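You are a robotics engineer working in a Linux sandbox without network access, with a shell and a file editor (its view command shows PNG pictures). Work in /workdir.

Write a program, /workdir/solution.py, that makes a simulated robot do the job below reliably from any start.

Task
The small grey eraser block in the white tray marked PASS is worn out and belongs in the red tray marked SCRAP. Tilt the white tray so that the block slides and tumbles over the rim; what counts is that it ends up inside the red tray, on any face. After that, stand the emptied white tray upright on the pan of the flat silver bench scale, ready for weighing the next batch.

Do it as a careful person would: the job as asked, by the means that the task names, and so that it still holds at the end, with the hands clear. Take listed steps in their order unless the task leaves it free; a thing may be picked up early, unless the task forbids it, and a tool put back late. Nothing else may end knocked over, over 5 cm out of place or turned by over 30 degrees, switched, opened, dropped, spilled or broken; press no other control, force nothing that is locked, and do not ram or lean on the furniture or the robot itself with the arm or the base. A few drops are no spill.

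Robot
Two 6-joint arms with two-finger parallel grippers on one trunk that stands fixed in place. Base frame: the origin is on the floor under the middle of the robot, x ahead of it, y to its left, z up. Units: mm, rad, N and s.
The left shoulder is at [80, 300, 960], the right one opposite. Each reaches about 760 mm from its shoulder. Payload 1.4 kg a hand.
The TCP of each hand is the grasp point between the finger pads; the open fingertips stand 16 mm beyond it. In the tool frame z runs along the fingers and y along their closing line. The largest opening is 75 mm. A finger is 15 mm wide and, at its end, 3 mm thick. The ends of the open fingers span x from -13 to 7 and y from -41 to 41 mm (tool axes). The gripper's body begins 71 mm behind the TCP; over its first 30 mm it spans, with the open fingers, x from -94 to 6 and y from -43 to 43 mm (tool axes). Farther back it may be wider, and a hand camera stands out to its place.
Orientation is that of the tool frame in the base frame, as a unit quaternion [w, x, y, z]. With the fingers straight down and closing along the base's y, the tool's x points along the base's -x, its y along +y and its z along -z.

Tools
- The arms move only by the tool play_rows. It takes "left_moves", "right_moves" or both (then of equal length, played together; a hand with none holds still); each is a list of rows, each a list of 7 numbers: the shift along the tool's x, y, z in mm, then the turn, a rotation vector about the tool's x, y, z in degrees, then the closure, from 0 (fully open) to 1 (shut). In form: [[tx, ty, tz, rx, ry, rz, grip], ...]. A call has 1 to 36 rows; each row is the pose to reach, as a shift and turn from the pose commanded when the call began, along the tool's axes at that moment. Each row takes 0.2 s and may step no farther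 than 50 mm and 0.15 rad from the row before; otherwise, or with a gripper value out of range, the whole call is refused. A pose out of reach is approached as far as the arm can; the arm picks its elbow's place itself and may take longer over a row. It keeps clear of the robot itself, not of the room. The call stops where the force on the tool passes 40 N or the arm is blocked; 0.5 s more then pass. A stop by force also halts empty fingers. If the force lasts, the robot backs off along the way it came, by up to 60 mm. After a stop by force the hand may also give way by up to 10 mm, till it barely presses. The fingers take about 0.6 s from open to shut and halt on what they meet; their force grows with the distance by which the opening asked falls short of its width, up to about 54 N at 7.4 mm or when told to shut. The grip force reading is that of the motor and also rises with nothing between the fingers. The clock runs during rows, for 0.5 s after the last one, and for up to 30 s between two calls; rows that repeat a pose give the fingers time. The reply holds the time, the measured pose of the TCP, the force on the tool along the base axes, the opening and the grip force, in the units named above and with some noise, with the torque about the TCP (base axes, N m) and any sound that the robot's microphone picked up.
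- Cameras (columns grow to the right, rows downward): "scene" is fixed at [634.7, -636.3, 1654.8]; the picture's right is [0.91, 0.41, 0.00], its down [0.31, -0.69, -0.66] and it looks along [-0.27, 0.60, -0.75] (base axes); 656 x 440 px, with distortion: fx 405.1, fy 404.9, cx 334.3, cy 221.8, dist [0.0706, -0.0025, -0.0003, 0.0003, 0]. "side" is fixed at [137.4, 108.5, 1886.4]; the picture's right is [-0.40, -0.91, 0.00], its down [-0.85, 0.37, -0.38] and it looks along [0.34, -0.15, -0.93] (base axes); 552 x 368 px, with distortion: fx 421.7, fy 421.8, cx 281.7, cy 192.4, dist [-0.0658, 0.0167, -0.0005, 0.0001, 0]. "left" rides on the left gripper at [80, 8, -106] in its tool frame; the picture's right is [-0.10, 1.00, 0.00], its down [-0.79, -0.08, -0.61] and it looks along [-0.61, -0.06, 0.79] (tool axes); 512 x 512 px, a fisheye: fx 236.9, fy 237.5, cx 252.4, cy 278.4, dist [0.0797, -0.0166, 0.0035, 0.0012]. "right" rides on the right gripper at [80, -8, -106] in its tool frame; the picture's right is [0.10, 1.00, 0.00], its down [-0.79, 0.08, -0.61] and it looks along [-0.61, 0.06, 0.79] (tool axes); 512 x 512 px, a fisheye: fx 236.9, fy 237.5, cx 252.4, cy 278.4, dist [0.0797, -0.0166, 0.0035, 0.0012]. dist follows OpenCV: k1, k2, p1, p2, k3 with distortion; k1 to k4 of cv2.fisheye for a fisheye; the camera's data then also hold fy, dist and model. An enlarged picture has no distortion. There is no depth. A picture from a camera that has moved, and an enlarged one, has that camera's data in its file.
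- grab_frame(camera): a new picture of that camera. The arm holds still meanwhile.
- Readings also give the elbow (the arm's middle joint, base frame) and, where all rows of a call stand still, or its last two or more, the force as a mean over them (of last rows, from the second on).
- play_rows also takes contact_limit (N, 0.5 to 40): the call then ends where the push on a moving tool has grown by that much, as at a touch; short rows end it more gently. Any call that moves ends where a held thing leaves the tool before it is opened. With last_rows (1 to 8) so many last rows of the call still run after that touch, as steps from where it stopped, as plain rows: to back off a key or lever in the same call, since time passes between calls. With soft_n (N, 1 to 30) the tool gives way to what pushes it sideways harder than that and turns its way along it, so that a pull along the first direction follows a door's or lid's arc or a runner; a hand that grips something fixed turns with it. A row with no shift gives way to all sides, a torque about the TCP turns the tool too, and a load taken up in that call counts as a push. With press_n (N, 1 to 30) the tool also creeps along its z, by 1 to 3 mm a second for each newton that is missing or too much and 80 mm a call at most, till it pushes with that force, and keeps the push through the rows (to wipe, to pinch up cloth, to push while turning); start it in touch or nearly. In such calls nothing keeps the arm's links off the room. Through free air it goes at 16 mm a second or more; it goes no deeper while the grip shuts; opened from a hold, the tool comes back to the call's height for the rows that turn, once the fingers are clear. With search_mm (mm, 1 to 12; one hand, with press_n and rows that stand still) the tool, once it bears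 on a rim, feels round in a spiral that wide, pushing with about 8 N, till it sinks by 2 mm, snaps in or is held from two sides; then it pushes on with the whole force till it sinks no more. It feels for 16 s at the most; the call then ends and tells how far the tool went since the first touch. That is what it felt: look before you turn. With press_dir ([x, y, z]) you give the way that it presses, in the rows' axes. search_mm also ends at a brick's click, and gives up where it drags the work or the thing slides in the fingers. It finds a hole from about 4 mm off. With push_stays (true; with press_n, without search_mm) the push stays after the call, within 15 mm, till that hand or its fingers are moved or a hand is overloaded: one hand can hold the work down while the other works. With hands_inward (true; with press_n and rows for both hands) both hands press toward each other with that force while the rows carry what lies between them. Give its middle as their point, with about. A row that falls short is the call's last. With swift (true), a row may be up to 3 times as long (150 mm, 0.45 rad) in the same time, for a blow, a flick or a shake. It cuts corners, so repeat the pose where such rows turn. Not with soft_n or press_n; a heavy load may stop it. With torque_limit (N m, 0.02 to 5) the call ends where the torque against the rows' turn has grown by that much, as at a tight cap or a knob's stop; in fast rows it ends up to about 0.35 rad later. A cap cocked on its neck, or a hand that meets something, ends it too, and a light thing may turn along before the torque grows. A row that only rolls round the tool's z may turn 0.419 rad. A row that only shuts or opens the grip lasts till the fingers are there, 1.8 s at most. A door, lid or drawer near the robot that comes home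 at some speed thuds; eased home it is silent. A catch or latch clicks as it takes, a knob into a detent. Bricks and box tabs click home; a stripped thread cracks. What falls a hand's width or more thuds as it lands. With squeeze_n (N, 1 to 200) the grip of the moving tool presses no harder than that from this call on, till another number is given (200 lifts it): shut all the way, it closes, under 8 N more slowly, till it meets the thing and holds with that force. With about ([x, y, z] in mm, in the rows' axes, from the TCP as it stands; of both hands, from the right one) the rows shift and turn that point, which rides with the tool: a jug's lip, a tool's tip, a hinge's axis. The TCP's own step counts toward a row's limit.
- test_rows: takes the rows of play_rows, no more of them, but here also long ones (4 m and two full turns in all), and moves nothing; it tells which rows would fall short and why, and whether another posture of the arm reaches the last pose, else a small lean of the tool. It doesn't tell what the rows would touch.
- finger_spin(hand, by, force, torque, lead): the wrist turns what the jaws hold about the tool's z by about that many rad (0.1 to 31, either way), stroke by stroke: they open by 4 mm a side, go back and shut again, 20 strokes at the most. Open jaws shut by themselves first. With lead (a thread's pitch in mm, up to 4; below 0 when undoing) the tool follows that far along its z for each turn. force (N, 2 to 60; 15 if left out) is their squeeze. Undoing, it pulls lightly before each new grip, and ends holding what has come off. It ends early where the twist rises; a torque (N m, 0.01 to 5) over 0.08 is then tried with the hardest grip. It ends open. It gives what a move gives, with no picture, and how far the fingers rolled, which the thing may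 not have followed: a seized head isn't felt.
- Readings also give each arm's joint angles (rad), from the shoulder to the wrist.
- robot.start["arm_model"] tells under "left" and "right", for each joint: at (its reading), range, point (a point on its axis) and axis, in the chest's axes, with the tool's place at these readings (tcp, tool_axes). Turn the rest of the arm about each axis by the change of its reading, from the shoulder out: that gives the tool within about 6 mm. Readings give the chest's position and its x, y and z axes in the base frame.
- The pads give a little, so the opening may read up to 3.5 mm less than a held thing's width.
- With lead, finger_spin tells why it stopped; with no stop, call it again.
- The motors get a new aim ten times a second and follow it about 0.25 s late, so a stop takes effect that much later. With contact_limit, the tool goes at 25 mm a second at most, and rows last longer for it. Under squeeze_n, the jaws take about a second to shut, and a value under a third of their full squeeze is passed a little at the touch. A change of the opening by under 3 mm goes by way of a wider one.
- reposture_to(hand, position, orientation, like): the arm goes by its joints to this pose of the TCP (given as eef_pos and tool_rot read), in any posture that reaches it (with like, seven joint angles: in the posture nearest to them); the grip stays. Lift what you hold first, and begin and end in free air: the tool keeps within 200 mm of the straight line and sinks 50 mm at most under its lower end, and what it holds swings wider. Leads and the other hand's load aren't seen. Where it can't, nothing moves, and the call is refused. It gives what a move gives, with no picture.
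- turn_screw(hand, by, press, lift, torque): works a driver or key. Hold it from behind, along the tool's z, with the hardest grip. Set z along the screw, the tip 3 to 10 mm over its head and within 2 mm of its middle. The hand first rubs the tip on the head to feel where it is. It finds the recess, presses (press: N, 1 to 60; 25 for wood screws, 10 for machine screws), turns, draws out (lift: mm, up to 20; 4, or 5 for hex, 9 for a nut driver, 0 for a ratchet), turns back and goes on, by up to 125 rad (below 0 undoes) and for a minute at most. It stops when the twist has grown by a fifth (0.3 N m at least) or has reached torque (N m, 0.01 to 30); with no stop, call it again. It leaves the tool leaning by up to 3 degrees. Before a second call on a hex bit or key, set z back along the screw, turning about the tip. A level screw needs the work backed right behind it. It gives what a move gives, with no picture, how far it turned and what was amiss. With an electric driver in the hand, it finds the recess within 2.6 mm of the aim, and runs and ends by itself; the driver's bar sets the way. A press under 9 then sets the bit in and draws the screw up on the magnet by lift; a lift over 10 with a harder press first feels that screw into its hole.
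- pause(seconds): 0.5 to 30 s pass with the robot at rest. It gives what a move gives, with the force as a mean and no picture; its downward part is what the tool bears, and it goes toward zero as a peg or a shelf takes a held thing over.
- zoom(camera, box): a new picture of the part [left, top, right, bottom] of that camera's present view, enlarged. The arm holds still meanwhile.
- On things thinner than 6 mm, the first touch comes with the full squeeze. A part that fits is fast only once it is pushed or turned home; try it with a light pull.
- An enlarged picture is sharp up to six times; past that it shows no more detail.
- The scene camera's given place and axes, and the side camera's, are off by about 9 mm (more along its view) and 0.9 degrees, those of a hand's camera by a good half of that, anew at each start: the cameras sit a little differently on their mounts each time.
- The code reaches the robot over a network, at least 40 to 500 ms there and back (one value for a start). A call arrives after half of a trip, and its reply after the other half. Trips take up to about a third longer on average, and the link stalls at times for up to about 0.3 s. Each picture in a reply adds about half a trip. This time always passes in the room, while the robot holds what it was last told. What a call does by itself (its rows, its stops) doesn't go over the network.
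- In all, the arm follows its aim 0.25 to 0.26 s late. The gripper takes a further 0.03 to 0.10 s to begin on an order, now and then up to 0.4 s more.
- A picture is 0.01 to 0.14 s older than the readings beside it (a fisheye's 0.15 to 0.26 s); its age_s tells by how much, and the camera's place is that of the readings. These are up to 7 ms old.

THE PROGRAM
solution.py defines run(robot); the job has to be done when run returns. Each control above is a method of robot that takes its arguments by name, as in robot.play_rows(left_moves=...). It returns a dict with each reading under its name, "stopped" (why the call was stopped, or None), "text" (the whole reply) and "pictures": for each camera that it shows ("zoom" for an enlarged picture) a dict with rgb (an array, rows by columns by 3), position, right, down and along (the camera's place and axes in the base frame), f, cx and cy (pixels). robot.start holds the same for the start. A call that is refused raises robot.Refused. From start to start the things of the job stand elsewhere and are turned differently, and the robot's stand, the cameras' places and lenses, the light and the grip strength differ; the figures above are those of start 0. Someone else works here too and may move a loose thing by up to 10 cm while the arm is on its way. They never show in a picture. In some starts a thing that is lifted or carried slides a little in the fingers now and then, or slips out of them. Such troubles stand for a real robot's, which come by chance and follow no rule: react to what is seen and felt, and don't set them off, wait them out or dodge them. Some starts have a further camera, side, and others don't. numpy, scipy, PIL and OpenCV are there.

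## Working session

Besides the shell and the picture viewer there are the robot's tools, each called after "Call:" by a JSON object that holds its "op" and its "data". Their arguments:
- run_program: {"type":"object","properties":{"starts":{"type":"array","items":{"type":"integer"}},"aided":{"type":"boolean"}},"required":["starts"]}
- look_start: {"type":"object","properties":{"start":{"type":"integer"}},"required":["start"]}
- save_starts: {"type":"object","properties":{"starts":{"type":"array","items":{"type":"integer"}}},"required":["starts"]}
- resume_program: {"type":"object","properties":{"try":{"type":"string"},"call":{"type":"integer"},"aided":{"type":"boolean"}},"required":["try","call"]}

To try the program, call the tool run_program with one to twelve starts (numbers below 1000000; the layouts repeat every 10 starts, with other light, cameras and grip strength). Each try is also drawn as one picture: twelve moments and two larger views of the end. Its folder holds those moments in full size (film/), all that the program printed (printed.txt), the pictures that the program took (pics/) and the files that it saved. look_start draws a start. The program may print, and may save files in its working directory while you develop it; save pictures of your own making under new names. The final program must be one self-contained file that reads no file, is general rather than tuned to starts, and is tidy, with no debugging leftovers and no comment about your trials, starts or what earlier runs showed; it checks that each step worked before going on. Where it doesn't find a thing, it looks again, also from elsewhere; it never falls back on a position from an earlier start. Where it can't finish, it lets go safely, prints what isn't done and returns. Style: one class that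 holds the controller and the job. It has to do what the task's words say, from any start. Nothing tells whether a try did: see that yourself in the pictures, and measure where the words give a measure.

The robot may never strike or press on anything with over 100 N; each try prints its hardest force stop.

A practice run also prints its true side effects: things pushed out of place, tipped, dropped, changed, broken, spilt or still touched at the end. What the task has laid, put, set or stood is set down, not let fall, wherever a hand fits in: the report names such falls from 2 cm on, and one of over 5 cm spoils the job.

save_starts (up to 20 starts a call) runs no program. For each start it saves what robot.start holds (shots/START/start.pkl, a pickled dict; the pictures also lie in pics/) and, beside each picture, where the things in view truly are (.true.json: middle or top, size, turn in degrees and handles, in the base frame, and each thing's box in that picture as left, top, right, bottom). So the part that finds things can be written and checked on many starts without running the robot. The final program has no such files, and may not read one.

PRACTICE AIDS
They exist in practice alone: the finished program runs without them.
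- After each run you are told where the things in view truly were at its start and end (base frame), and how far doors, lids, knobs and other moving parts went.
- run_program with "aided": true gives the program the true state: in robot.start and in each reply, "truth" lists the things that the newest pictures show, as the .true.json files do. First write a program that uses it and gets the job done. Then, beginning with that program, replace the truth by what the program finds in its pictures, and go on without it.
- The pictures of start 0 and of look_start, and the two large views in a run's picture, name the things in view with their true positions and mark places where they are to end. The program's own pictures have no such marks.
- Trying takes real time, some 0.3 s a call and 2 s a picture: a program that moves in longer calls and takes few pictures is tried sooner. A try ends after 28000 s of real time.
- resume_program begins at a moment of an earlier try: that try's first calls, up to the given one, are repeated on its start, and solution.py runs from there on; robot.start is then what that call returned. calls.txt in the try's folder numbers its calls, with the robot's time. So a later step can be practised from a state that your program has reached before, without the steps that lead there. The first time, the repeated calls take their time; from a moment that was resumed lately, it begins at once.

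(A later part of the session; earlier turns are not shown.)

View /tmp/m0.png

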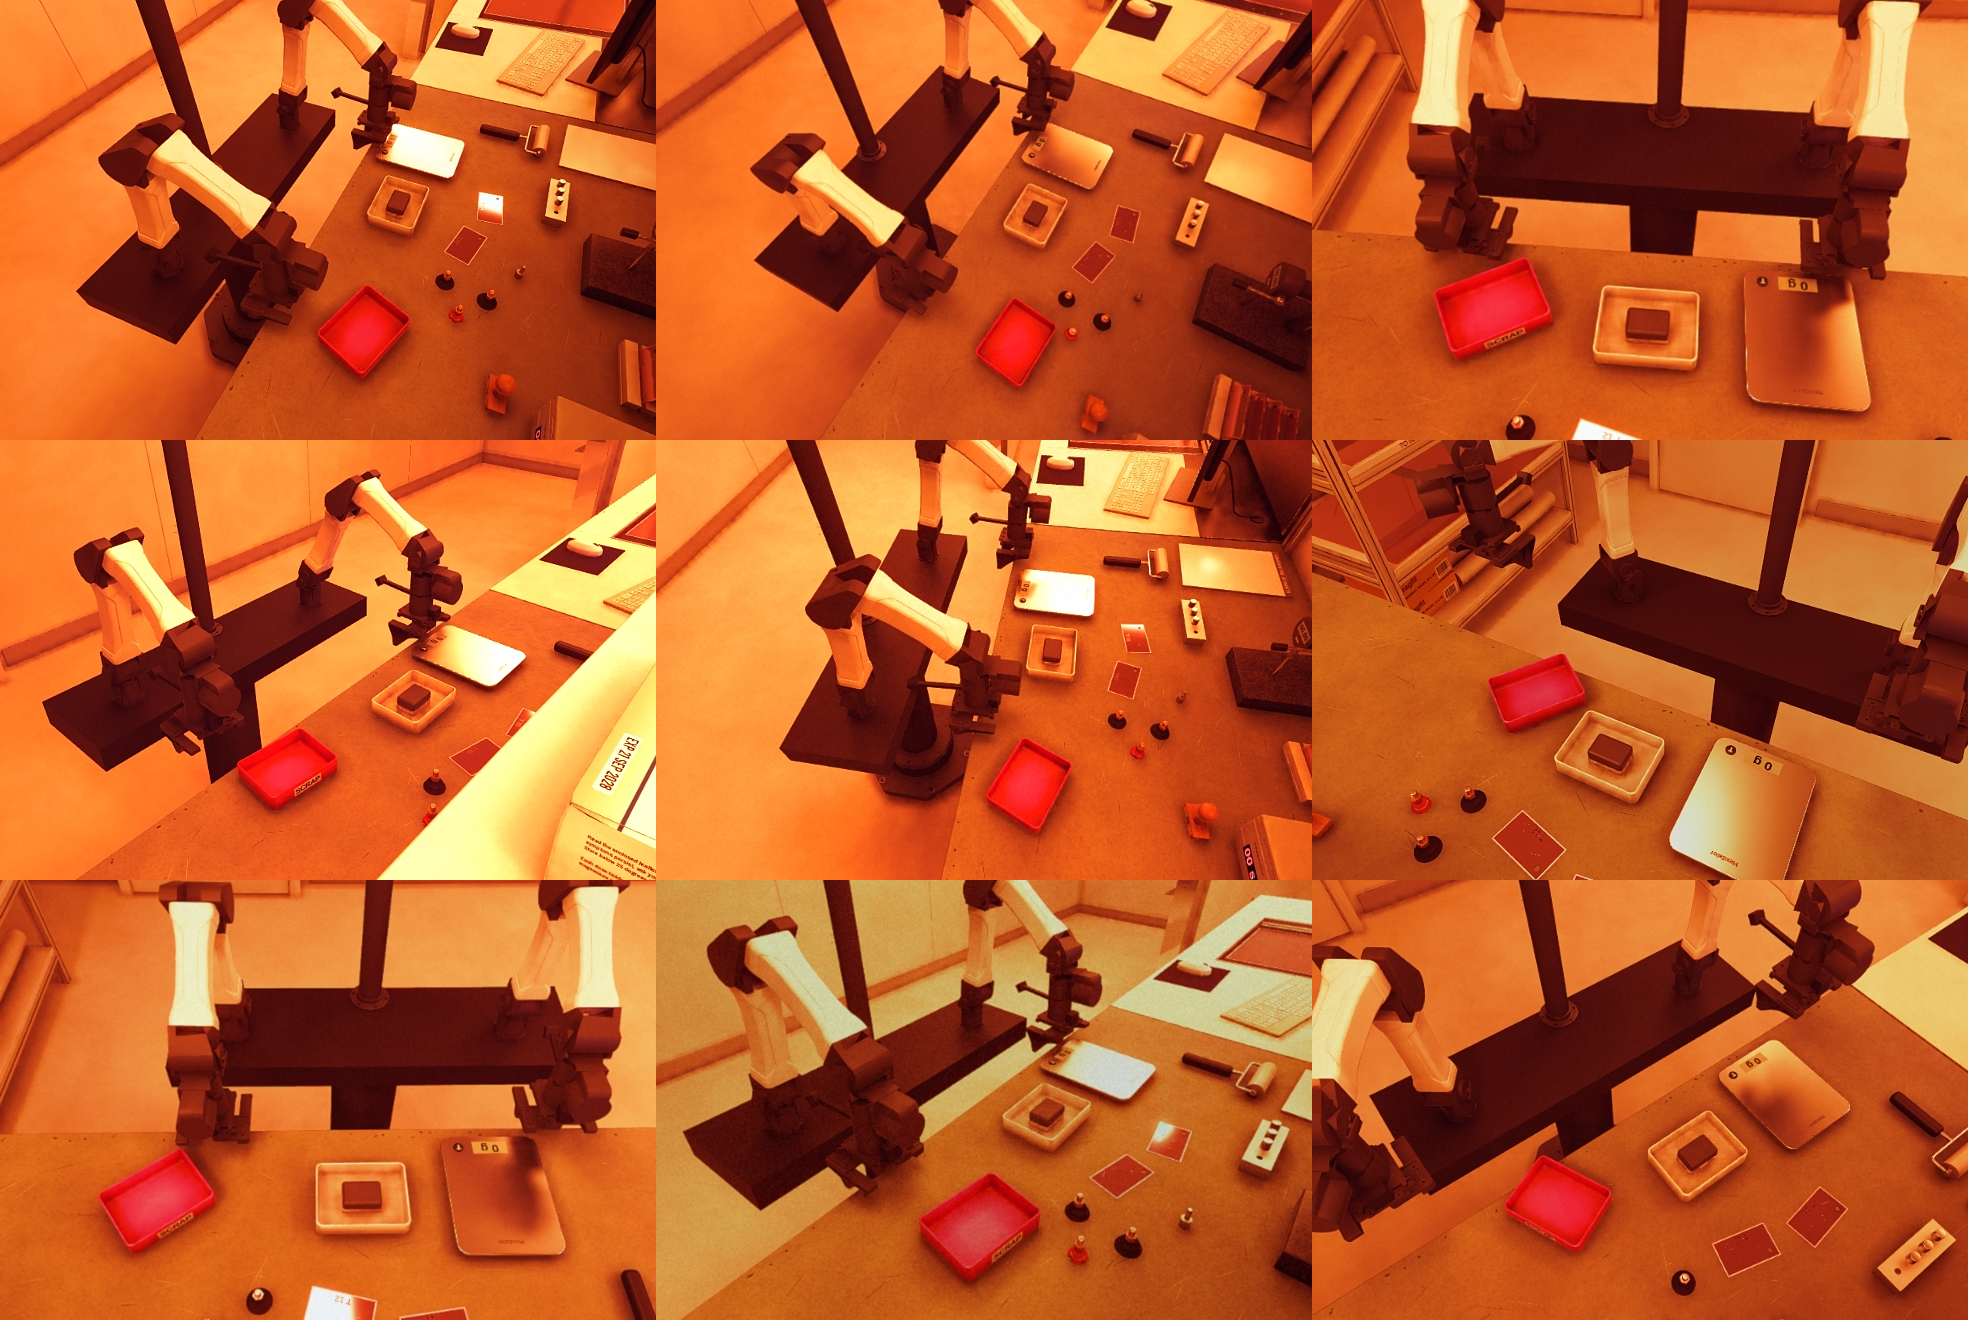

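View /tmp/m1.png

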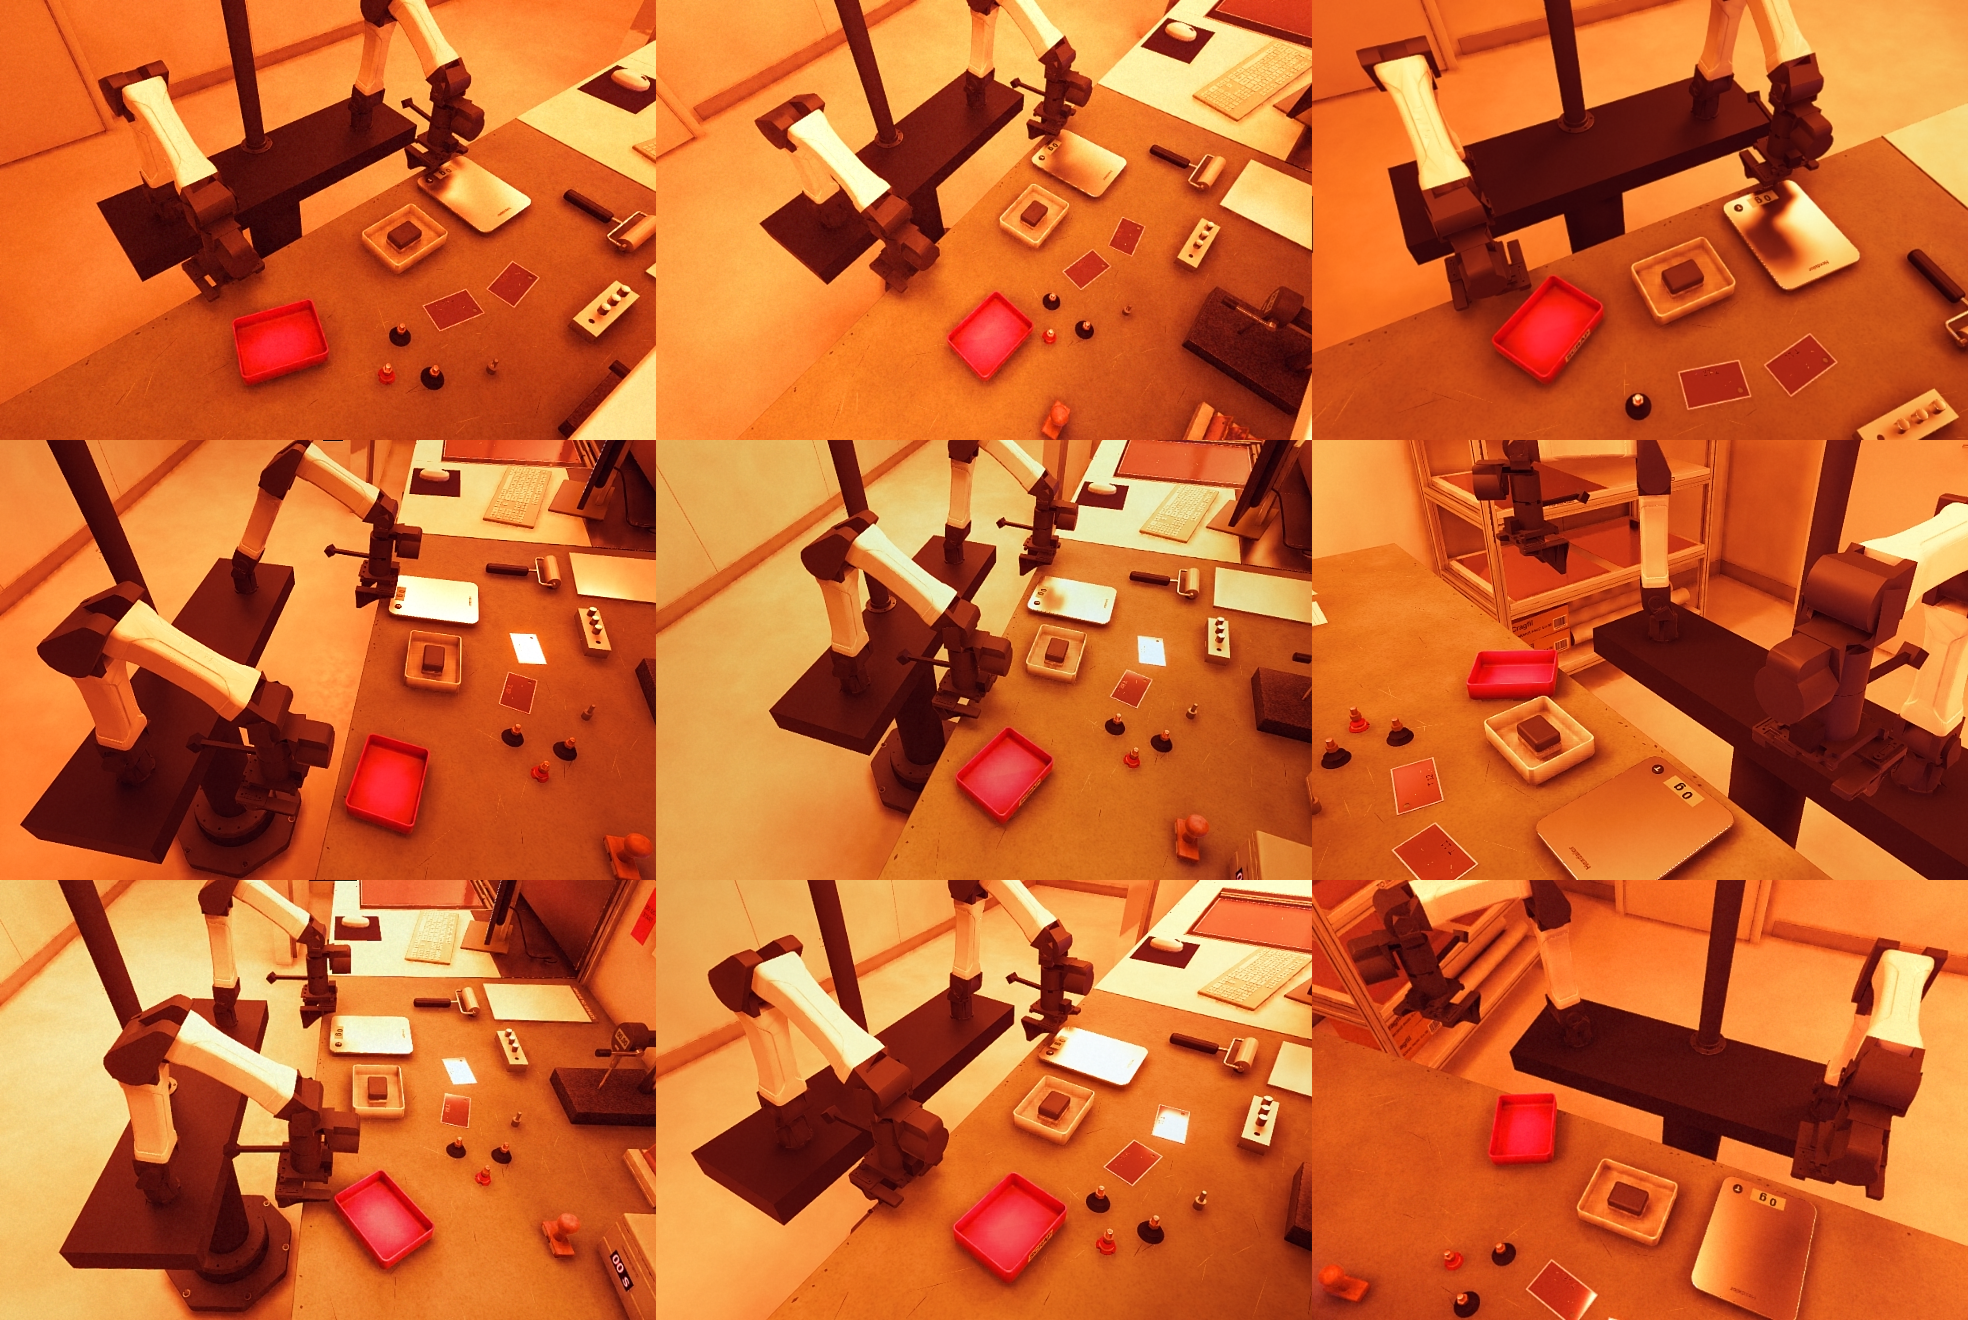

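```bash
mkdir -p /workdir/dev && cd /workdir && cat > dev/base.py <<'EOF'
import numpy as np, cv2, pickle
from scipy.spatial.transform import Rotation as Rot

def quat_to_R(q):
    return Rot.from_quat([q[1], q[2], q[3], q[0]]).as_matrix()
def rotv(v):
    return Rot.from_rotvec(v).as_matrix()
def logR(R):
    return Rot.from_matrix(R).as_rotvec()
def T_of(R, p):
    T = np.eye(4); T[:3, :3] = R; T[:3, 3] = p; return T
def Rz(a): return rotv([0, 0, a])
def Ry(a): return rotv([0, a, 0])
def Rx(a): return rotv([a, 0, 0])
DOWN = np.diag([-1., 1, -1])
rad = np.radians

class Ctl:
    def __init__(s, robot):
        s.r = robot; s.last = robot.start; s.grip = {'left': 0., 'right': 0.}; s.log = []
    def pose(s, h):
        return T_of(quat_to_R(s.last[h + '_tool_rot']), s.last[h + '_eef_pos'])
    def note(s, tag, rep):
        s.log.append((tag, rep))
    def path(s, h, Ts, grip=None, mm=30, ang=0.1, hold=0, **kw):
        if grip is not None: s.grip[h] = grip
        cur = s.pose(h); P = []
        for T in Ts:
            d = T[:3, 3] - cur[:3, 3]; w = logR(T[:3, :3] @ cur[:3, :3].T)
            n = int(max(1, np.ceil(np.linalg.norm(d) / mm), np.ceil(np.linalg.norm(w) / ang)))
            for i in range(1, n + 1):
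                P.append(T_of(rotv(w * i / n) @ cur[:3, :3], cur[:3, 3] + d * i / n))
            cur = T
        P += [P[-1]] * hold
        ref = s.pose(h)
        while P:
            ch, P = P[:36], P[36:]
            rows = []
            for T in ch:
                D = np.linalg.inv(ref) @ T
                rows.append([*map(float, D[:3, 3]), *map(float, np.degrees(logR(D[:3, :3]))), float(s.grip[h])])
            s.last = s.r.play_rows(**{h + '_moves': rows}, **kw)
            s.note('move', s.last)
            ref = ch[-1]
            if s.last['stopped']:
                print('STOPPED', s.last['stopped']); break
        E = np.linalg.inv(Ts[-1]) @ s.pose(h)
        print(h, 't', s.last['time'], 'at', s.last[h + '_eef_pos'], 'err', np.round(s.pose(h)[:3, 3] - Ts[-1][:3, 3], 1), np.round(np.degrees(logR(E[:3, :3])), 1), 'F', s.last[h + '_wrist_force'], 'gap', s.last[h + '_finger_gap'], s.last[h + '_finger_force'], 'q', s.last[h + '_joint angles'])
        return s.last
    def grab(s, cam, tag=''):
        rep = s.r.grab_frame(camera=cam); s.note('grab ' + cam + ' ' + tag, rep); return rep
    def zoom(s, cam, box, tag=''):
        rep = s.r.zoom(camera=cam, box=[int(b) for b in box]); s.note('zoom ' + cam + ' ' + tag, rep); return rep
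    def save(s):
        pickle.dump([('start', s.r.start)] + s.log, open('log.pkl', 'wb'))

def project(c, P):
    P = np.atleast_2d(P) - c['position']
    x, y, z = P @ c['right'], P @ c['down'], P @ c['along']
    d = c.get('dist')
    if c.get('model') == 'fisheye':
        r = np.hypot(x, y) + 1e-9; th = np.arctan2(r, z); t2 = th * th
        k = th * (1 + t2 * (d[0] + t2 * (d[1] + t2 * (d[2] + t2 * d[3])))) / r
        u, v = x * k, y * k
    else:
        u, v = x / z, y / z
        if d is not None:
            r2 = u * u + v * v; k = 1 + r2 * (d[0] + r2 * (d[1] + r2 * d[4]))
            u, v = u * k + 2 * d[2] * u * v + d[3] * (r2 + 2 * u * u), v * k + d[2] * (r2 + 2 * v * v) + 2 * d[3] * u * v
    return np.stack([c['f'] * u + c['cx'], c.get('fy', c['f']) * v + c['cy']], 1)
EOF
cat dev/base.py > solution.py; cat >> solution.py <<'EOF'

def run(robot):
    c = Ctl(robot)
    sc = robot.start['pictures']['scene']
    for h in ('left', 'right'):
        T = c.pose(h); T[2, 3] = 1080
        r = c.path(h, [T])
    print(r['text']); print(r.keys(), r['pictures'].keys())
    for p, w in (([500, 0, 917], 70), ([490, 230, 917], 100)):
        u, v = project(sc, np.array(p, float))[0]
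        r = c.zoom('scene', [u - w, v - w * .75, u + w, v + w * .75])
    print(r['text']); print({k: (v if k != 'rgb' else v.shape) for k, v in r['pictures']['zoom'].items()})
    # gripper side views
    T = T_of(Rz(rad(-90)) @ DOWN @ Ry(rad(40)), [443, -40, 1060])
    c.path('right', [T]); c.path('right', [T])
    c.grab('right'); c.grab('scene')
    u, v = project(sc, np.array([443, -100, 1120.]))[0]
    c.zoom('scene', [u - 130, max(0, v - 130), u + 130, v + 130])
    T[2, 3] = 980
    c.path('right', [T], grip=0.5)
    c.grab('right')
    c.path('right', [T], grip=1.0, hold=3)
    c.grab('right')
    u, v = project(sc, np.array([443, -90, 1010.]))[0]
    c.zoom('scene', [u - 100, max(0, v - 100), u + 100, v + 100])
    c.save()
EOF
```

```text
(no output)
```

Call:
{"op": "run_program", "data": {"starts": [3], "aided": true}}

```text
start 3: the program ran to its end; ended at 9 s after 14 calls; force stops 0; side effects: none; picture: runs/002_start3/film.png
truly, at the start (base frame, mm): deck eraser block middle [500.0, 0.0, 921.0], turned -90.0 degrees; parts tray middle [486.0, -238.0, 917.0], turned 121.0 degrees; parts tray middle [500.0, 0.0, 917.0], turned -90.0 degrees; bench scale pan top [508.0, 230.0, 918.0], turned -90.0 degrees; bench scale tare button middle [404.0, 175.0, 919.0], slid to -0.0 (shut 0.0, open 2.0); bench scale middle [490.0, 230.0, 909.0], turned -90.0 degrees; suction cup middle [660.0, -160.0, 920.0], turned 10.0 degrees; torn suction cup middle [700.0, -230.0, 920.0], turned 10.0 degrees; dust roller middle [710.0, 399.0, 912.0], turned -90.0 degrees; main switch middle [347.0, 699.0, 800.0], turned to 90.0 degrees (shut 0.0, open 90.0); test coupon middle [680.0, -40.0, 901.0], turned -104.0 degrees
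truly, at the end (base frame, mm): deck eraser block middle [500.0, 0.0, 921.0], turned -90.0 degrees; parts tray middle [486.0, -238.0, 917.0], turned 121.0 degrees; parts tray middle [500.0, 0.0, 917.0], turned -90.0 degrees; bench scale pan top [508.0, 230.0, 918.0], turned -90.0 degrees; bench scale tare button middle [404.0, 175.0, 919.0], slid to -0.0 (shut 0.0, open 2.0); bench scale middle [490.0, 230.0, 909.0], turned -90.0 degrees; suction cup middle [660.0, -160.0, 920.0], turned 10.0 degrees; torn suction cup middle [700.0, -230.0, 920.0], turned 10.0 degrees; test coupon middle [680.0, -40.0, 901.0], turned -104.0 degrees; dust roller middle [710.0, 399.0, 912.0], turned -90.0 degrees; suction cup middle [750.0, -170.0, 920.0], turned 10.0 degrees
truly, parts that move: bench scale tare button slides from 0 (shut) to 2 (open) mm: -0 at the start, -0 to -0 on the way, -0 at the end; main switch turns from 0 (shut) to 90 (open) degrees: 90 at the start, 90 to 90 on the way, 90 at the end
.5, 0.3, -3.1] gap 74.9 0.2 q [0.009, 0.086, 0.0, 1.499, 1.497, 1.56, -0.007]
time: 3.7
left_eef_pos: [302.7, 300.6, 1033.4]
left_tool_rot: [0.002, 0.004, 1.0, 0.003]
left_wrist_force: [-2.6, -0.2, -1.4]
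left_moment: [0.01, -0.05, 0.04]
left_finger_gap: 74.9
left_finger_force: 0.1
left_joint angles: [0.003, 0.072, 0.0, 1.538, 1.529, 1.578, -0.007]
left_elbow: [99.0, 300.1, 1223.3]
right_eef_pos: [318.9, -296.3, 1037.3]
right_tool_rot: [0.031, -0.008, 0.999, 0.005]
right_wrist_force: [-4.5, 0.3, -3.1]
right_moment: [-0.01, -0.32, 0.01]
right_finger_gap: 74.9
right_finger_force: 0.2
right_joint angles: [0.009, 0.086, 0.0, 1.499, 1.497, 1.56, -0.007]
right_elbow: [102.0, -300.1, 1223.0]
right hand out of reach, approached as far as the arm can: row 6 (row 6: joint 4 at its end (1 is at the shoulder); short by 14.0 mm and 0.0 rad)
right joints allow a turn about the tool's z of: [2.094, -2.094]
chest position: [-0.1, -0.2, 960.1]
chest axes: [[1.0, 0.0, 0.0], [0.0, 1.0, 0.0], [0.0, 0.0, 1.0]]
dict_keys(['stopped', 'text', 'time', 'left_eef_pos', 'left_tool_rot', 'left_wrist_force', 'left_moment', 'left_finger_gap', 'left_finger_force', 'left_joint angles', 'left_elbow', 'right_eef_pos', 'right_tool_rot', 'right_wrist_force', 'right_moment', 'right_finger_gap', 'right_finger_force', 'right_joint angles', 'right_elbow', 'right hand out of reach, approached as far as the arm can', "right joints allow a turn about the tool's z of", 'chest position', 'chest axes', 'truth', 'pictures']) dict_keys([])
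2.98 times; it has an f, cx and cy of its own
{'position': array([ 919.9,   22.5, 1718.9]), 'right': array([-0.0895,  0.996 ,  0.    ]), 'down': array([ 0.7807,  0.0701, -0.6209]), 'along': array([-0.6184, -0.0556, -0.7839]), 'f': 1747.1, 'cx': -153.0, 'cy': -127.1, 'age_s': 0.025, 'rgb': (444, 656, 3)}
right t 4.9 at [319.2, -294.3, 1037.0] err [-123.8 -254.3  -23. ] [ 28.2 -33.3 -87.3] F [-2.1, -0.7, -2.8] gap 74.9 0.0 q [0.012, 0.087, 0.0, 1.499, 1.496, 1.557, 0.012]
right t 5.8 at [323.0, -287.7, 1034.1] err [-120.  -247.7  -25.9] [ 27.2 -32.9 -84.7] F [-3.8, -1.4, -2.8] gap 74.9 0.1 q [0.021, 0.108, 0.0, 1.487, 1.494, 1.548, 0.068]
right t 7.3 at [328.0, -280.8, 1030.8] err [-115.  -240.8   50.8] [ 26.  -31.7 -82.5] F [0.0, -1.0, -0.5] gap 38.0 0.1 q [0.024, 0.134, 0.0, 1.477, 1.492, 1.525, 0.112]
right t 8.7 at [338.9, -252.5, 1020.7] err [-104.1 -212.5   40.7] [ 22.3 -28.8 -73.2] F [-3.9, -1.0, -2.6] gap 0.0 41.6 q [0.058, 0.202, 0.0, 1.449, 1.485, 1.464, 0.311]
```

```bash
cd /workdir; ls runs/002_start3 runs/002_start3/pics; cat runs/002_start3/calls.txt; python3 -c "
from PIL import Image
import glob
fs=sorted(glob.glob('runs/002_start3/pics/*zoom*.png')); print(fs)
ims=[Image.open(f) for f in fs]
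W=Image.new('RGB',(1312,900))
for i,im in enumerate(ims): W.paste(im,(656*(i%2),450*(i//2)))
W.save('/tmp/a.png')
"
```

```text
runs/002_start3:
calls.txt
film
film.png
log.pkl
pics
printed.txt
solution.py

runs/002_start3/pics:
000_left.json
000_left.png
000_right.json
000_right.png
000_scene.json
000_scene.png
000_side.json
000_side.png
003_zoom.json
003_zoom.png
004_zoom.json
004_zoom.png
008_right.json
008_right.png
009_scene.json
009_scene.png
010_zoom.json
010_zoom.png
012_right.json
012_right.png
014_right.json
014_right.png
015_zoom.json
015_zoom.png
1 1.8 s play_rows
2 3.7 s play_rows
3 3.8 s zoom
4 4.0 s zoom
5 4.9 s play_rows
6 5.8 s play_rows
7 5.9 s grab_frame
8 6.1 s grab_frame
9 6.3 s zoom
10 7.3 s play_rows
11 7.4 s grab_frame
12 8.7 s play_rows
13 8.9 s grab_frame
14 9.1 s zoom
['runs/002_start3/pics/003_zoom.png', 'runs/002_start3/pics/004_zoom.png', 'runs/002_start3/pics/010_zoom.png', 'runs/002_start3/pics/015_zoom.png']
```

View /tmp/a.png

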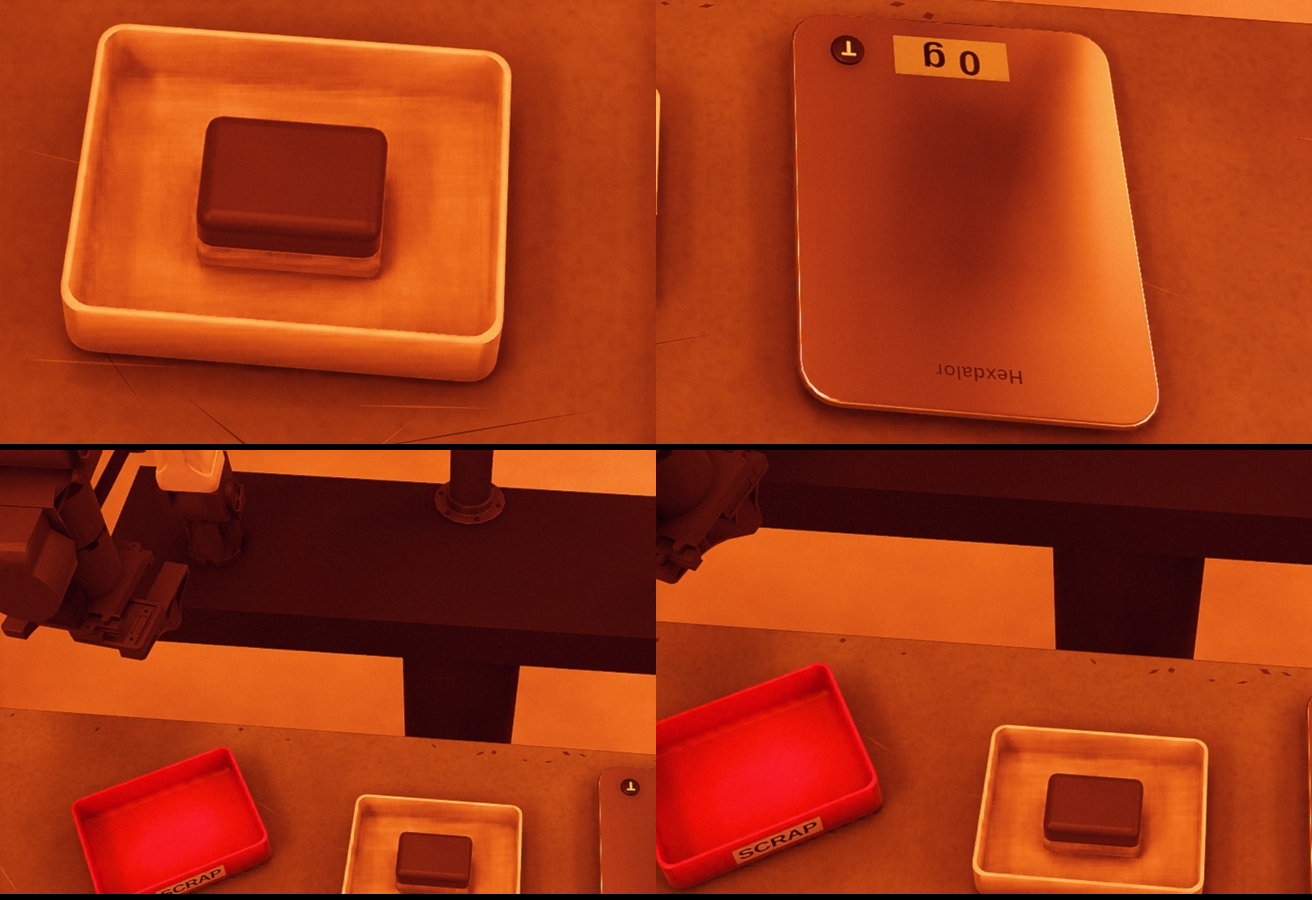

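```bash
cd /workdir && cat > dev/kin.py <<'EOF'
class Arm:
    """Closed-form kinematics. Angles: azimuth, shoulder, elbow, wrist pitch, wrist swing, roll."""
    def __init__(self, model, chest):
        used = [i for i, a in enumerate(model['axis']) if np.any(a)]
        pt = np.array(model['point'])[used] + chest
        ax = np.array(model['axis'])[used]
        R = np.array(model['tool_axes']).T
        R = Rot.from_matrix(R).as_matrix()
        tcp = np.array(model['tcp']) + chest
        self.used = used
        self.base = np.array([pt[0, 0], pt[0, 1], pt[1, 2]])
        self.neck = np.linalg.norm(pt[1, :2] - pt[0, :2])
        self.upper = np.linalg.norm(pt[2] - pt[1])
        self.fore = np.linalg.norm(pt[3] - pt[2])
        centre = pt[5] + ax[5] * ((pt[4] - pt[5]) @ ax[5])
        self.link = np.linalg.norm(centre - pt[3])
        self.hand = R.T @ (tcp - centre)
        q = self.ik(T_of(R, tcp))
        side = Rz(q[0])[:, 1]
        swing = (Rz(q[0]) @ Ry(q[1] + q[2] + q[3]))[:, 2]
        self.sign = np.sign(np.sum(ax * np.array([[0, 0, 1], side, side, side, swing, R[:, 2]]), 1))
        self.zero = q - self.sign * np.array(model['at'])[used]
        lim = self.zero[:, None] + self.sign[:, None] * np.array(model['range'])[used]
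        self.low, self.high = lim.min(1), lim.max(1)

    def ik(self, T):
        R = T[..., :3, :3]
        w = T[..., :3, 3] - R @ self.hand - self.base
        az = np.arctan2(w[..., 1], w[..., 0])
        c, s = np.cos(az)[..., None], np.sin(az)[..., None]
        rx, ry, rz = c * R[..., 0, :] + s * R[..., 1, :], c * R[..., 1, :] - s * R[..., 0, :], R[..., 2, :]
        pitch = np.arctan2(-rz[..., 2], rx[..., 2])
        swing = np.arcsin(np.clip(ry[..., 2], -1, 1))
        roll = np.arctan2(ry[..., 0], ry[..., 1])
        r = np.hypot(w[..., 0], w[..., 1]) - self.neck - self.link * np.cos(pitch)
        h = w[..., 2] + self.link * np.sin(pitch)
        with np.errstate(invalid='ignore'):
            elbow = np.arccos((r * r + h * h - self.upper ** 2 - self.fore ** 2) / (2 * self.upper * self.fore))
        shoulder = -np.arctan2(h, r) - np.arctan2(self.fore * np.sin(elbow), self.upper + self.fore * np.cos(elbow))
        return np.stack([az, shoulder, elbow, pitch - shoulder - elbow, swing, roll], -1)

    def chain(self, q):
        A = Rz(q[0]); pts = [self.base + A[:, 0] * self.neck]
        for L, a in zip((self.upper, self.fore, self.link), np.cumsum(q[1:4])):
            pts.append(pts[-1] + L * (A @ Ry(a))[:, 0])
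        R = A @ Ry(q[1] + q[2] + q[3]) @ Rz(q[4]) @ Rx(q[5]) @ Ry(np.pi / 2)
        return np.array(pts), T_of(R, pts[-1] + R @ self.hand)

    def fk(self, q):
        return self.chain(q)[1]

    def margin(self, q):
        m = np.minimum(q - self.low, self.high - q).min(-1)
        return np.where(np.isnan(m), -1.0, m)
EOF
cat > /tmp/t.py <<'EOF'
exec(open('dev/base.py').read()); exec(open('dev/kin.py').read())
np.set_printoptions(precision=3, suppress=True, linewidth=150)
L=pickle.load(open('runs/002_start3/log.pkl','rb'))
st=L[0][1]
for h in ('left','right'):
    a=Arm(st['arm_model'][h],np.array(st['chest position']))
    print(h,a.base,a.neck,a.upper,a.fore,a.link,a.hand,a.sign,a.zero,'\n',np.degrees(a.low),np.degrees(a.high))
    for tag,r in L:
        if h+'_eef_pos' not in r: print(tag, r.keys()); continue
        T=T_of(quat_to_R(r[h+'_tool_rot']),r[h+'_eef_pos'])
        q=a.zero+a.sign*np.array(r[h+'_joint angles'])[a.used]
        F=a.fk(q)
        print(tag,(a.ik(T)-q),(np.linalg.inv(F)@T)[:3,3],r[h+'_finger_gap'], np.abs(a.fk(a.ik(T))-T).max())
EOF
python3 /tmp/t.py
```

```text
left [ 59.9 299.8 960.1] 20.000999975001257 264.0037310342412 252.31000772858772 73.98760596907623 [ 44.001   0.006 166.319] [-1.  1.  1.  1.  1. -1.] [-0.    -1.571 -0.24   0.24  -1.571  0.   ] 
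 [-173.001 -178.015  -11.748  -74.236  -87.999 -117.998] [147.999  27.985 161.253 101.764  88.001 118.003]
start [ 0.001  0.    -0.    -0.    -0.001  0.001] [-0.162  0.083 -0.007] 74.9 1.1368683772161603e-13
move [ 0.001 -0.002  0.001 -0.001 -0.001 -0.001] [ 0.073  0.014 -0.012] 74.9 2.2737367544323206e-13
move [ 0.001 -0.001  0.001 -0.001 -0.001 -0.001] [-0.027  0.015 -0.011] 74.9 2.2737367544323206e-13
zoom scene  dict_keys(['stopped', 'text', '4.25 times; it has an f, cx and cy of its own', 'truth', 'pictures'])
zoom scene  dict_keys(['stopped', 'text', '2.98 times; it has an f, cx and cy of its own', 'truth', 'pictures'])
move [ 0.001 -0.001  0.    -0.001 -0.001 -0.001] [-0.126  0.117 -0.11 ] 74.9 5.684341886080802e-14
move [ 0.001 -0.001  0.    -0.001 -0.001 -0.001] [-0.127  0.017 -0.111] 74.9 1.7053025658242404e-13
grab right  dict_keys(['stopped', 'text', 'taken', 'truth', 'pictures'])
grab scene  dict_keys(['stopped', 'text', 'taken', 'truth', 'pictures'])
zoom scene  dict_keys(['stopped', 'text', '1.71 times; it has an f, cx and cy of its own', 'truth', 'pictures'])
move [ 0.001 -0.     0.001 -0.    -0.001 -0.001] [0.155 0.113 0.197] 74.9 5.684341886080802e-14
grab right  dict_keys(['stopped', 'text', 'taken', 'truth', 'pictures'])
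move [ 0.001 -0.002  0.003 -0.002 -0.001 -0.001] [0.155 0.113 0.197] 74.9 1.7053025658242404e-13
grab right  dict_keys(['stopped', 'text', 'taken', 'truth', 'pictures'])
zoom scene  dict_keys(['stopped', 'text', '2.23 times; it has an f, cx and cy of its own', 'truth', 'pictures'])
right [  59.9 -300.2  960.1] 20.000249998437525 264.01693127524976 252.21530484885324 74.0552014049678 [ 44.017  -0.004 166.273] [ 1.  1.  1.  1. -1.  1.] [ 0.    -1.571 -0.24   0.24   1.571  0.   ] 
 [-147.989 -177.992  -11.773  -74.234  -88.001 -117.993] [173.011  28.008 161.227 101.766  87.999 118.007]
start [ 0.002  0.    -0.001 -0.001 -0.001 -0.   ] [-0.409  0.292 -0.035] 74.9 2.2737367544323206e-13
move [ 0.     0.     0.    -0.001 -0.001  0.001] [-0.172 -0.01   0.153] 74.9 2.2737367544323206e-13
move [ 0.001 -0.002  0.001 -0.002 -0.001  0.001] [-0.147  0.03  -0.138] 74.9 2.498001805406602e-16
zoom scene  dict_keys(['stopped', 'text', '4.25 times; it has an f, cx and cy of its own', 'truth', 'pictures'])
zoom scene  dict_keys(['stopped', 'text', '2.98 times; it has an f, cx and cy of its own', 'truth', 'pictures'])
move [-0.     0.    -0.001 -0.    -0.001  0.   ] [-0.152 -0.083 -0.091] 74.9 2.2737367544323206e-13
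move [-0.    -0.     0.002 -0.     0.001 -0.   ] [0.339 0.109 0.338] 74.9 2.2737367544323206e-13
grab right  dict_keys(['stopped', 'text', 'taken', 'truth', 'pictures'])
grab scene  dict_keys(['stopped', 'text', 'taken', 'truth', 'pictures'])
zoom scene  dict_keys(['stopped', 'text', '1.71 times; it has an f, cx and cy of its own', 'truth', 'pictures'])
move [ 0.002  0.002 -0.003  0.001 -0.     0.001] [-0.416  0.445 -0.335] 38.0 1.1368683772161603e-13
grab right  dict_keys(['stopped', 'text', 'taken', 'truth', 'pictures'])
move [ 0.001 -0.001  0.001 -0.001 -0.     0.001] [0.196 0.216 0.091] 0.0 5.684341886080802e-14
grab right  dict_keys(['stopped', 'text', 'taken', 'truth', 'pictures'])
zoom scene  dict_keys(['stopped', 'text', '2.23 times; it has an f, cx and cy of its own', 'truth', 'pictures'])
```

```bash
cd /workdir && cat > /tmp/t.py <<'EOF'
exec(open('dev/base.py').read()); exec(open('dev/kin.py').read())
np.set_printoptions(precision=0, suppress=True, linewidth=150)
st=pickle.load(open('shots/3/start.pkl','rb'))
arms={h:Arm(st['arm_model'][h],np.array(st['chest position'])) for h in ('left','right')}
def G(s,d,a,top):
    z=np.array([np.sin(a),0,-np.cos(a)]); x=top*np.array([np.cos(a),0,np.sin(a)])
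    return T_of(np.stack([x,np.cross(z,x),z],1),[d,s*56,28])
for W in ([500,0],[600,50],[500,-100],[450,0],[500,50]):
  print('W',W)
  for h in ('right','left'):
    for ex in (90,-90):
      for top in (1,-1):
        for s in (1,-1):
          out=[]
          for a in (20,30,40,50):
            T=T_of(Rz(rad(ex)),[*W,900])@G(s,-35,rad(a),top)
            q=arms[h].ik(T); m=arms[h].margin(q)
            if m>-0.1: out.append((a,round(float(np.degrees(m))),np.degrees(q).round().tolist() if a==40 else ''))
          if out: print('  ',h,'exit',ex,'camtop',top,'side',s,out)
EOF
python3 /tmp/t.py
```

```text
W [500, 0]
   right exit 90 camtop 1 side 1 [(20, 3, ''), (30, 5, ''), (40, 5, [18.0, -60.0, 82.0, 54.0, 38.0, 113.0]), (50, 4, '')]
   right exit 90 camtop 1 side -1 [(30, 9, ''), (40, 10, [14.0, -32.0, 32.0, 79.0, 39.0, 108.0]), (50, 9, '')]
   right exit 90 camtop -1 side 1 [(20, 20, ''), (30, 30, ''), (40, 40, [27.0, -60.0, 68.0, 61.0, 35.0, -57.0]), (50, 43, '')]
   right exit 90 camtop -1 side -1 [(50, 22, '')]
   left exit -90 camtop 1 side 1 [(30, 10, ''), (40, 10, [-14.0, -32.0, 32.0, 79.0, -39.0, -108.0]), (50, 9, '')]
   left exit -90 camtop 1 side -1 [(20, 3, ''), (30, 5, ''), (40, 5, [-18.0, -61.0, 82.0, 54.0, -38.0, -113.0]), (50, 4, '')]
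   left exit -90 camtop -1 side 1 [(50, 22, '')]
   left exit -90 camtop -1 side -1 [(20, 20, ''), (30, 31, ''), (40, 40, [-27.0, -60.0, 68.0, 62.0, -35.0, 57.0]), (50, 43, '')]
W [600, 50]
   right exit 90 camtop 1 side 1 [(30, 3, ''), (40, 3, [20.0, -33.0, 34.0, 73.0, 37.0, 115.0]), (50, 1, '')]
   right exit 90 camtop -1 side 1 [(50, 27, '')]
   left exit -90 camtop 1 side -1 [(20, 7, ''), (30, 15, ''), (40, 17, [-9.0, -38.0, 42.0, 78.0, -39.0, -101.0]), (50, 17, '')]
   left exit -90 camtop -1 side -1 [(40, 14, [-16.0, -34.0, 22.0, 88.0, -38.0, 69.0]), (50, 24, '')]
W [500, -100]
   right exit 90 camtop 1 side 1 [(20, 17, ''), (30, 20, ''), (40, 23, [4.0, -62.0, 83.0, 66.0, 40.0, 95.0]), (50, 26, '')]
   right exit 90 camtop 1 side -1 [(20, 2, ''), (30, 10, ''), (40, 15, [3.0, -33.0, 34.0, 87.0, 40.0, 94.0]), (50, 19, '')]
   right exit 90 camtop -1 side 1 [(20, 23, ''), (30, 28, ''), (40, 33, [13.0, -65.0, 75.0, 69.0, 39.0, -73.0]), (50, 37, '')]
   right exit 90 camtop -1 side -1 [(40, 5, [11.0, -29.0, 14.0, 97.0, 39.0, -76.0]), (50, 13, '')]
   left exit -90 camtop 1 side 1 [(50, -5, '')]
   left exit -90 camtop -1 side -1 [(30, 24, ''), (40, 40, [-37.0, -48.0, 50.0, 62.0, -31.0, 45.0]), (50, 49, '')]
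W [450, 0]
   right exit 90 camtop 1 side 1 [(20, 0, ''), (30, 2, ''), (40, 2, [20.0, -70.0, 96.0, 48.0, 37.0, 116.0]), (50, 1, '')]
   right exit 90 camtop 1 side -1 [(20, 6, ''), (30, 8, ''), (40, 8, [16.0, -47.0, 59.0, 65.0, 38.0, 110.0]), (50, 7, '')]
   right exit 90 camtop -1 side 1 [(20, 28, ''), (30, 38, ''), (40, 47, [30.0, -70.0, 83.0, 54.0, 34.0, -53.0]), (50, 45, '')]
   right exit 90 camtop -1 side -1 [(30, 15, ''), (40, 28, [23.0, -44.0, 41.0, 74.0, 36.0, -61.0]), (50, 39, '')]
   left exit -90 camtop 1 side 1 [(20, 6, ''), (30, 8, ''), (40, 8, [-16.0, -47.0, 59.0, 65.0, -38.0, -110.0]), (50, 7, '')]
   left exit -90 camtop 1 side -1 [(20, 0, ''), (30, 2, ''), (40, 2, [-20.0, -70.0, 96.0, 48.0, -37.0, -116.0]), (50, 1, '')]
   left exit -90 camtop -1 side 1 [(30, 15, ''), (40, 28, [-23.0, -44.0, 41.0, 74.0, -36.0, 61.0]), (50, 39, '')]
   left exit -90 camtop -1 side -1 [(20, 28, ''), (30, 38, ''), (40, 47, [-30.0, -70.0, 83.0, 54.0, -34.0, 53.0]), (50, 45, '')]
W [500, 50]
   right exit 90 camtop 1 side 1 [(20, -3, ''), (30, -2, ''), (40, -3, [24.0, -58.0, 78.0, 51.0, 36.0, 121.0]), (50, -5, '')]
   right exit 90 camtop 1 side -1 [(40, 3, [19.0, -27.0, 24.0, 78.0, 37.0, 115.0]), (50, 1, '')]
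   right exit 90 camtop -1 side 1 [(20, 15, ''), (30, 29, ''), (40, 41, [32.0, -55.0, 60.0, 60.0, 33.0, -51.0]), (50, 46, '')]
   left exit -90 camtop 1 side 1 [(30, 12, ''), (40, 17, [-9.0, -33.0, 35.0, 82.0, -39.0, -101.0]), (50, 17, '')]
   left exit -90 camtop 1 side -1 [(20, 10, ''), (30, 12, ''), (40, 14, [-11.0, -62.0, 83.0, 59.0, -39.0, -104.0]), (50, 15, '')]
   left exit -90 camtop -1 side 1 [(50, 19, '')]
   left exit -90 camtop -1 side -1 [(20, 23, ''), (30, 30, ''), (40, 37, [-20.0, -63.0, 72.0, 65.0, -37.0, 64.0]), (50, 41, '')]
```

```bash
cd /workdir && cat > dev/ctl2.py <<'EOF'
class Ctl2(Ctl):
    def __init__(s, robot):
        super().__init__(robot)
        s.arm = {h: Arm(robot.start['arm_model'][h], np.array(robot.start['chest position'])) for h in ('left', 'right')}
    def jpath(s, h, T, **kw):
        a = s.arm[h]; q0 = a.ik(s.pose(h)); q1 = a.ik(T)
        print('  target q', np.degrees(q1).round(), 'margin', np.degrees(a.margin(q1)).round())
        n = int(np.ceil(np.abs(q1 - q0).max() / 0.06)) + 1
        return s.path(h, [a.fk(q0 + (q1 - q0) * i / n) for i in range(1, n + 1)], **kw)
def G(s, d, a, top, z=28):
    zz = np.array([np.sin(a), 0, -np.cos(a)]); x = top * np.array([np.cos(a), 0, np.sin(a)])
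    return T_of(np.stack([x, np.cross(zz, x), zz], 1), [d, s * 56, z])
def up(T, dz):
    T = T.copy(); T[2, 3] += dz; return T
EOF
cat dev/base.py dev/kin.py dev/ctl2.py > solution.py; cat >> solution.py <<'EOF'

def run(robot):
    c = Ctl2(robot)
    sc = robot.start['pictures']['scene']
    h = 'right'
    T = c.pose(h); T[2, 3] = 1000
    r = c.path(h, [T])
    W = T_of(Rz(rad(90)), [500, -50, 900])
    T = up(W @ G(1, -40, rad(30), 1), 120)
    c.jpath(h, T); c.path(h, [T]); c.path(h, [T])
    c.grab('right')
    def z(cam='scene'):
        p = (c.pose(h) @ np.array([-20, 0, -90, 1.]))[:3]
        u, v = project(robot.start['pictures'][cam], p)[0]
        c.zoom(cam, [max(0, u - 130), max(0, v - 100), u + 130, v + 100])
    z()
    T = up(W @ G(1, -40, rad(30), 1), 50)
    c.path(h, [T], grip=0.5); c.path(h, [T])
    c.grab('right'); z()
    c.path(h, [T], grip=1., hold=3)
    c.grab('right')
    T = T_of(Ry(rad(-85)) @ DOWN, [600, -280, 1060])
    c.jpath(h, up(c.pose(h), 60))
    c.jpath(h, T, grip=0.); c.path(h, [T])
    c.grab('right'); z()
    T = T_of(Rz(rad(-60)) @ Ry(rad(-85)) @ DOWN, [560, -330, 1060])
    c.jpath(h, T, grip=0.); c.path(h, [T])
    c.grab('right'); z()
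    c.save()
EOF
```

```text
(no output)
```

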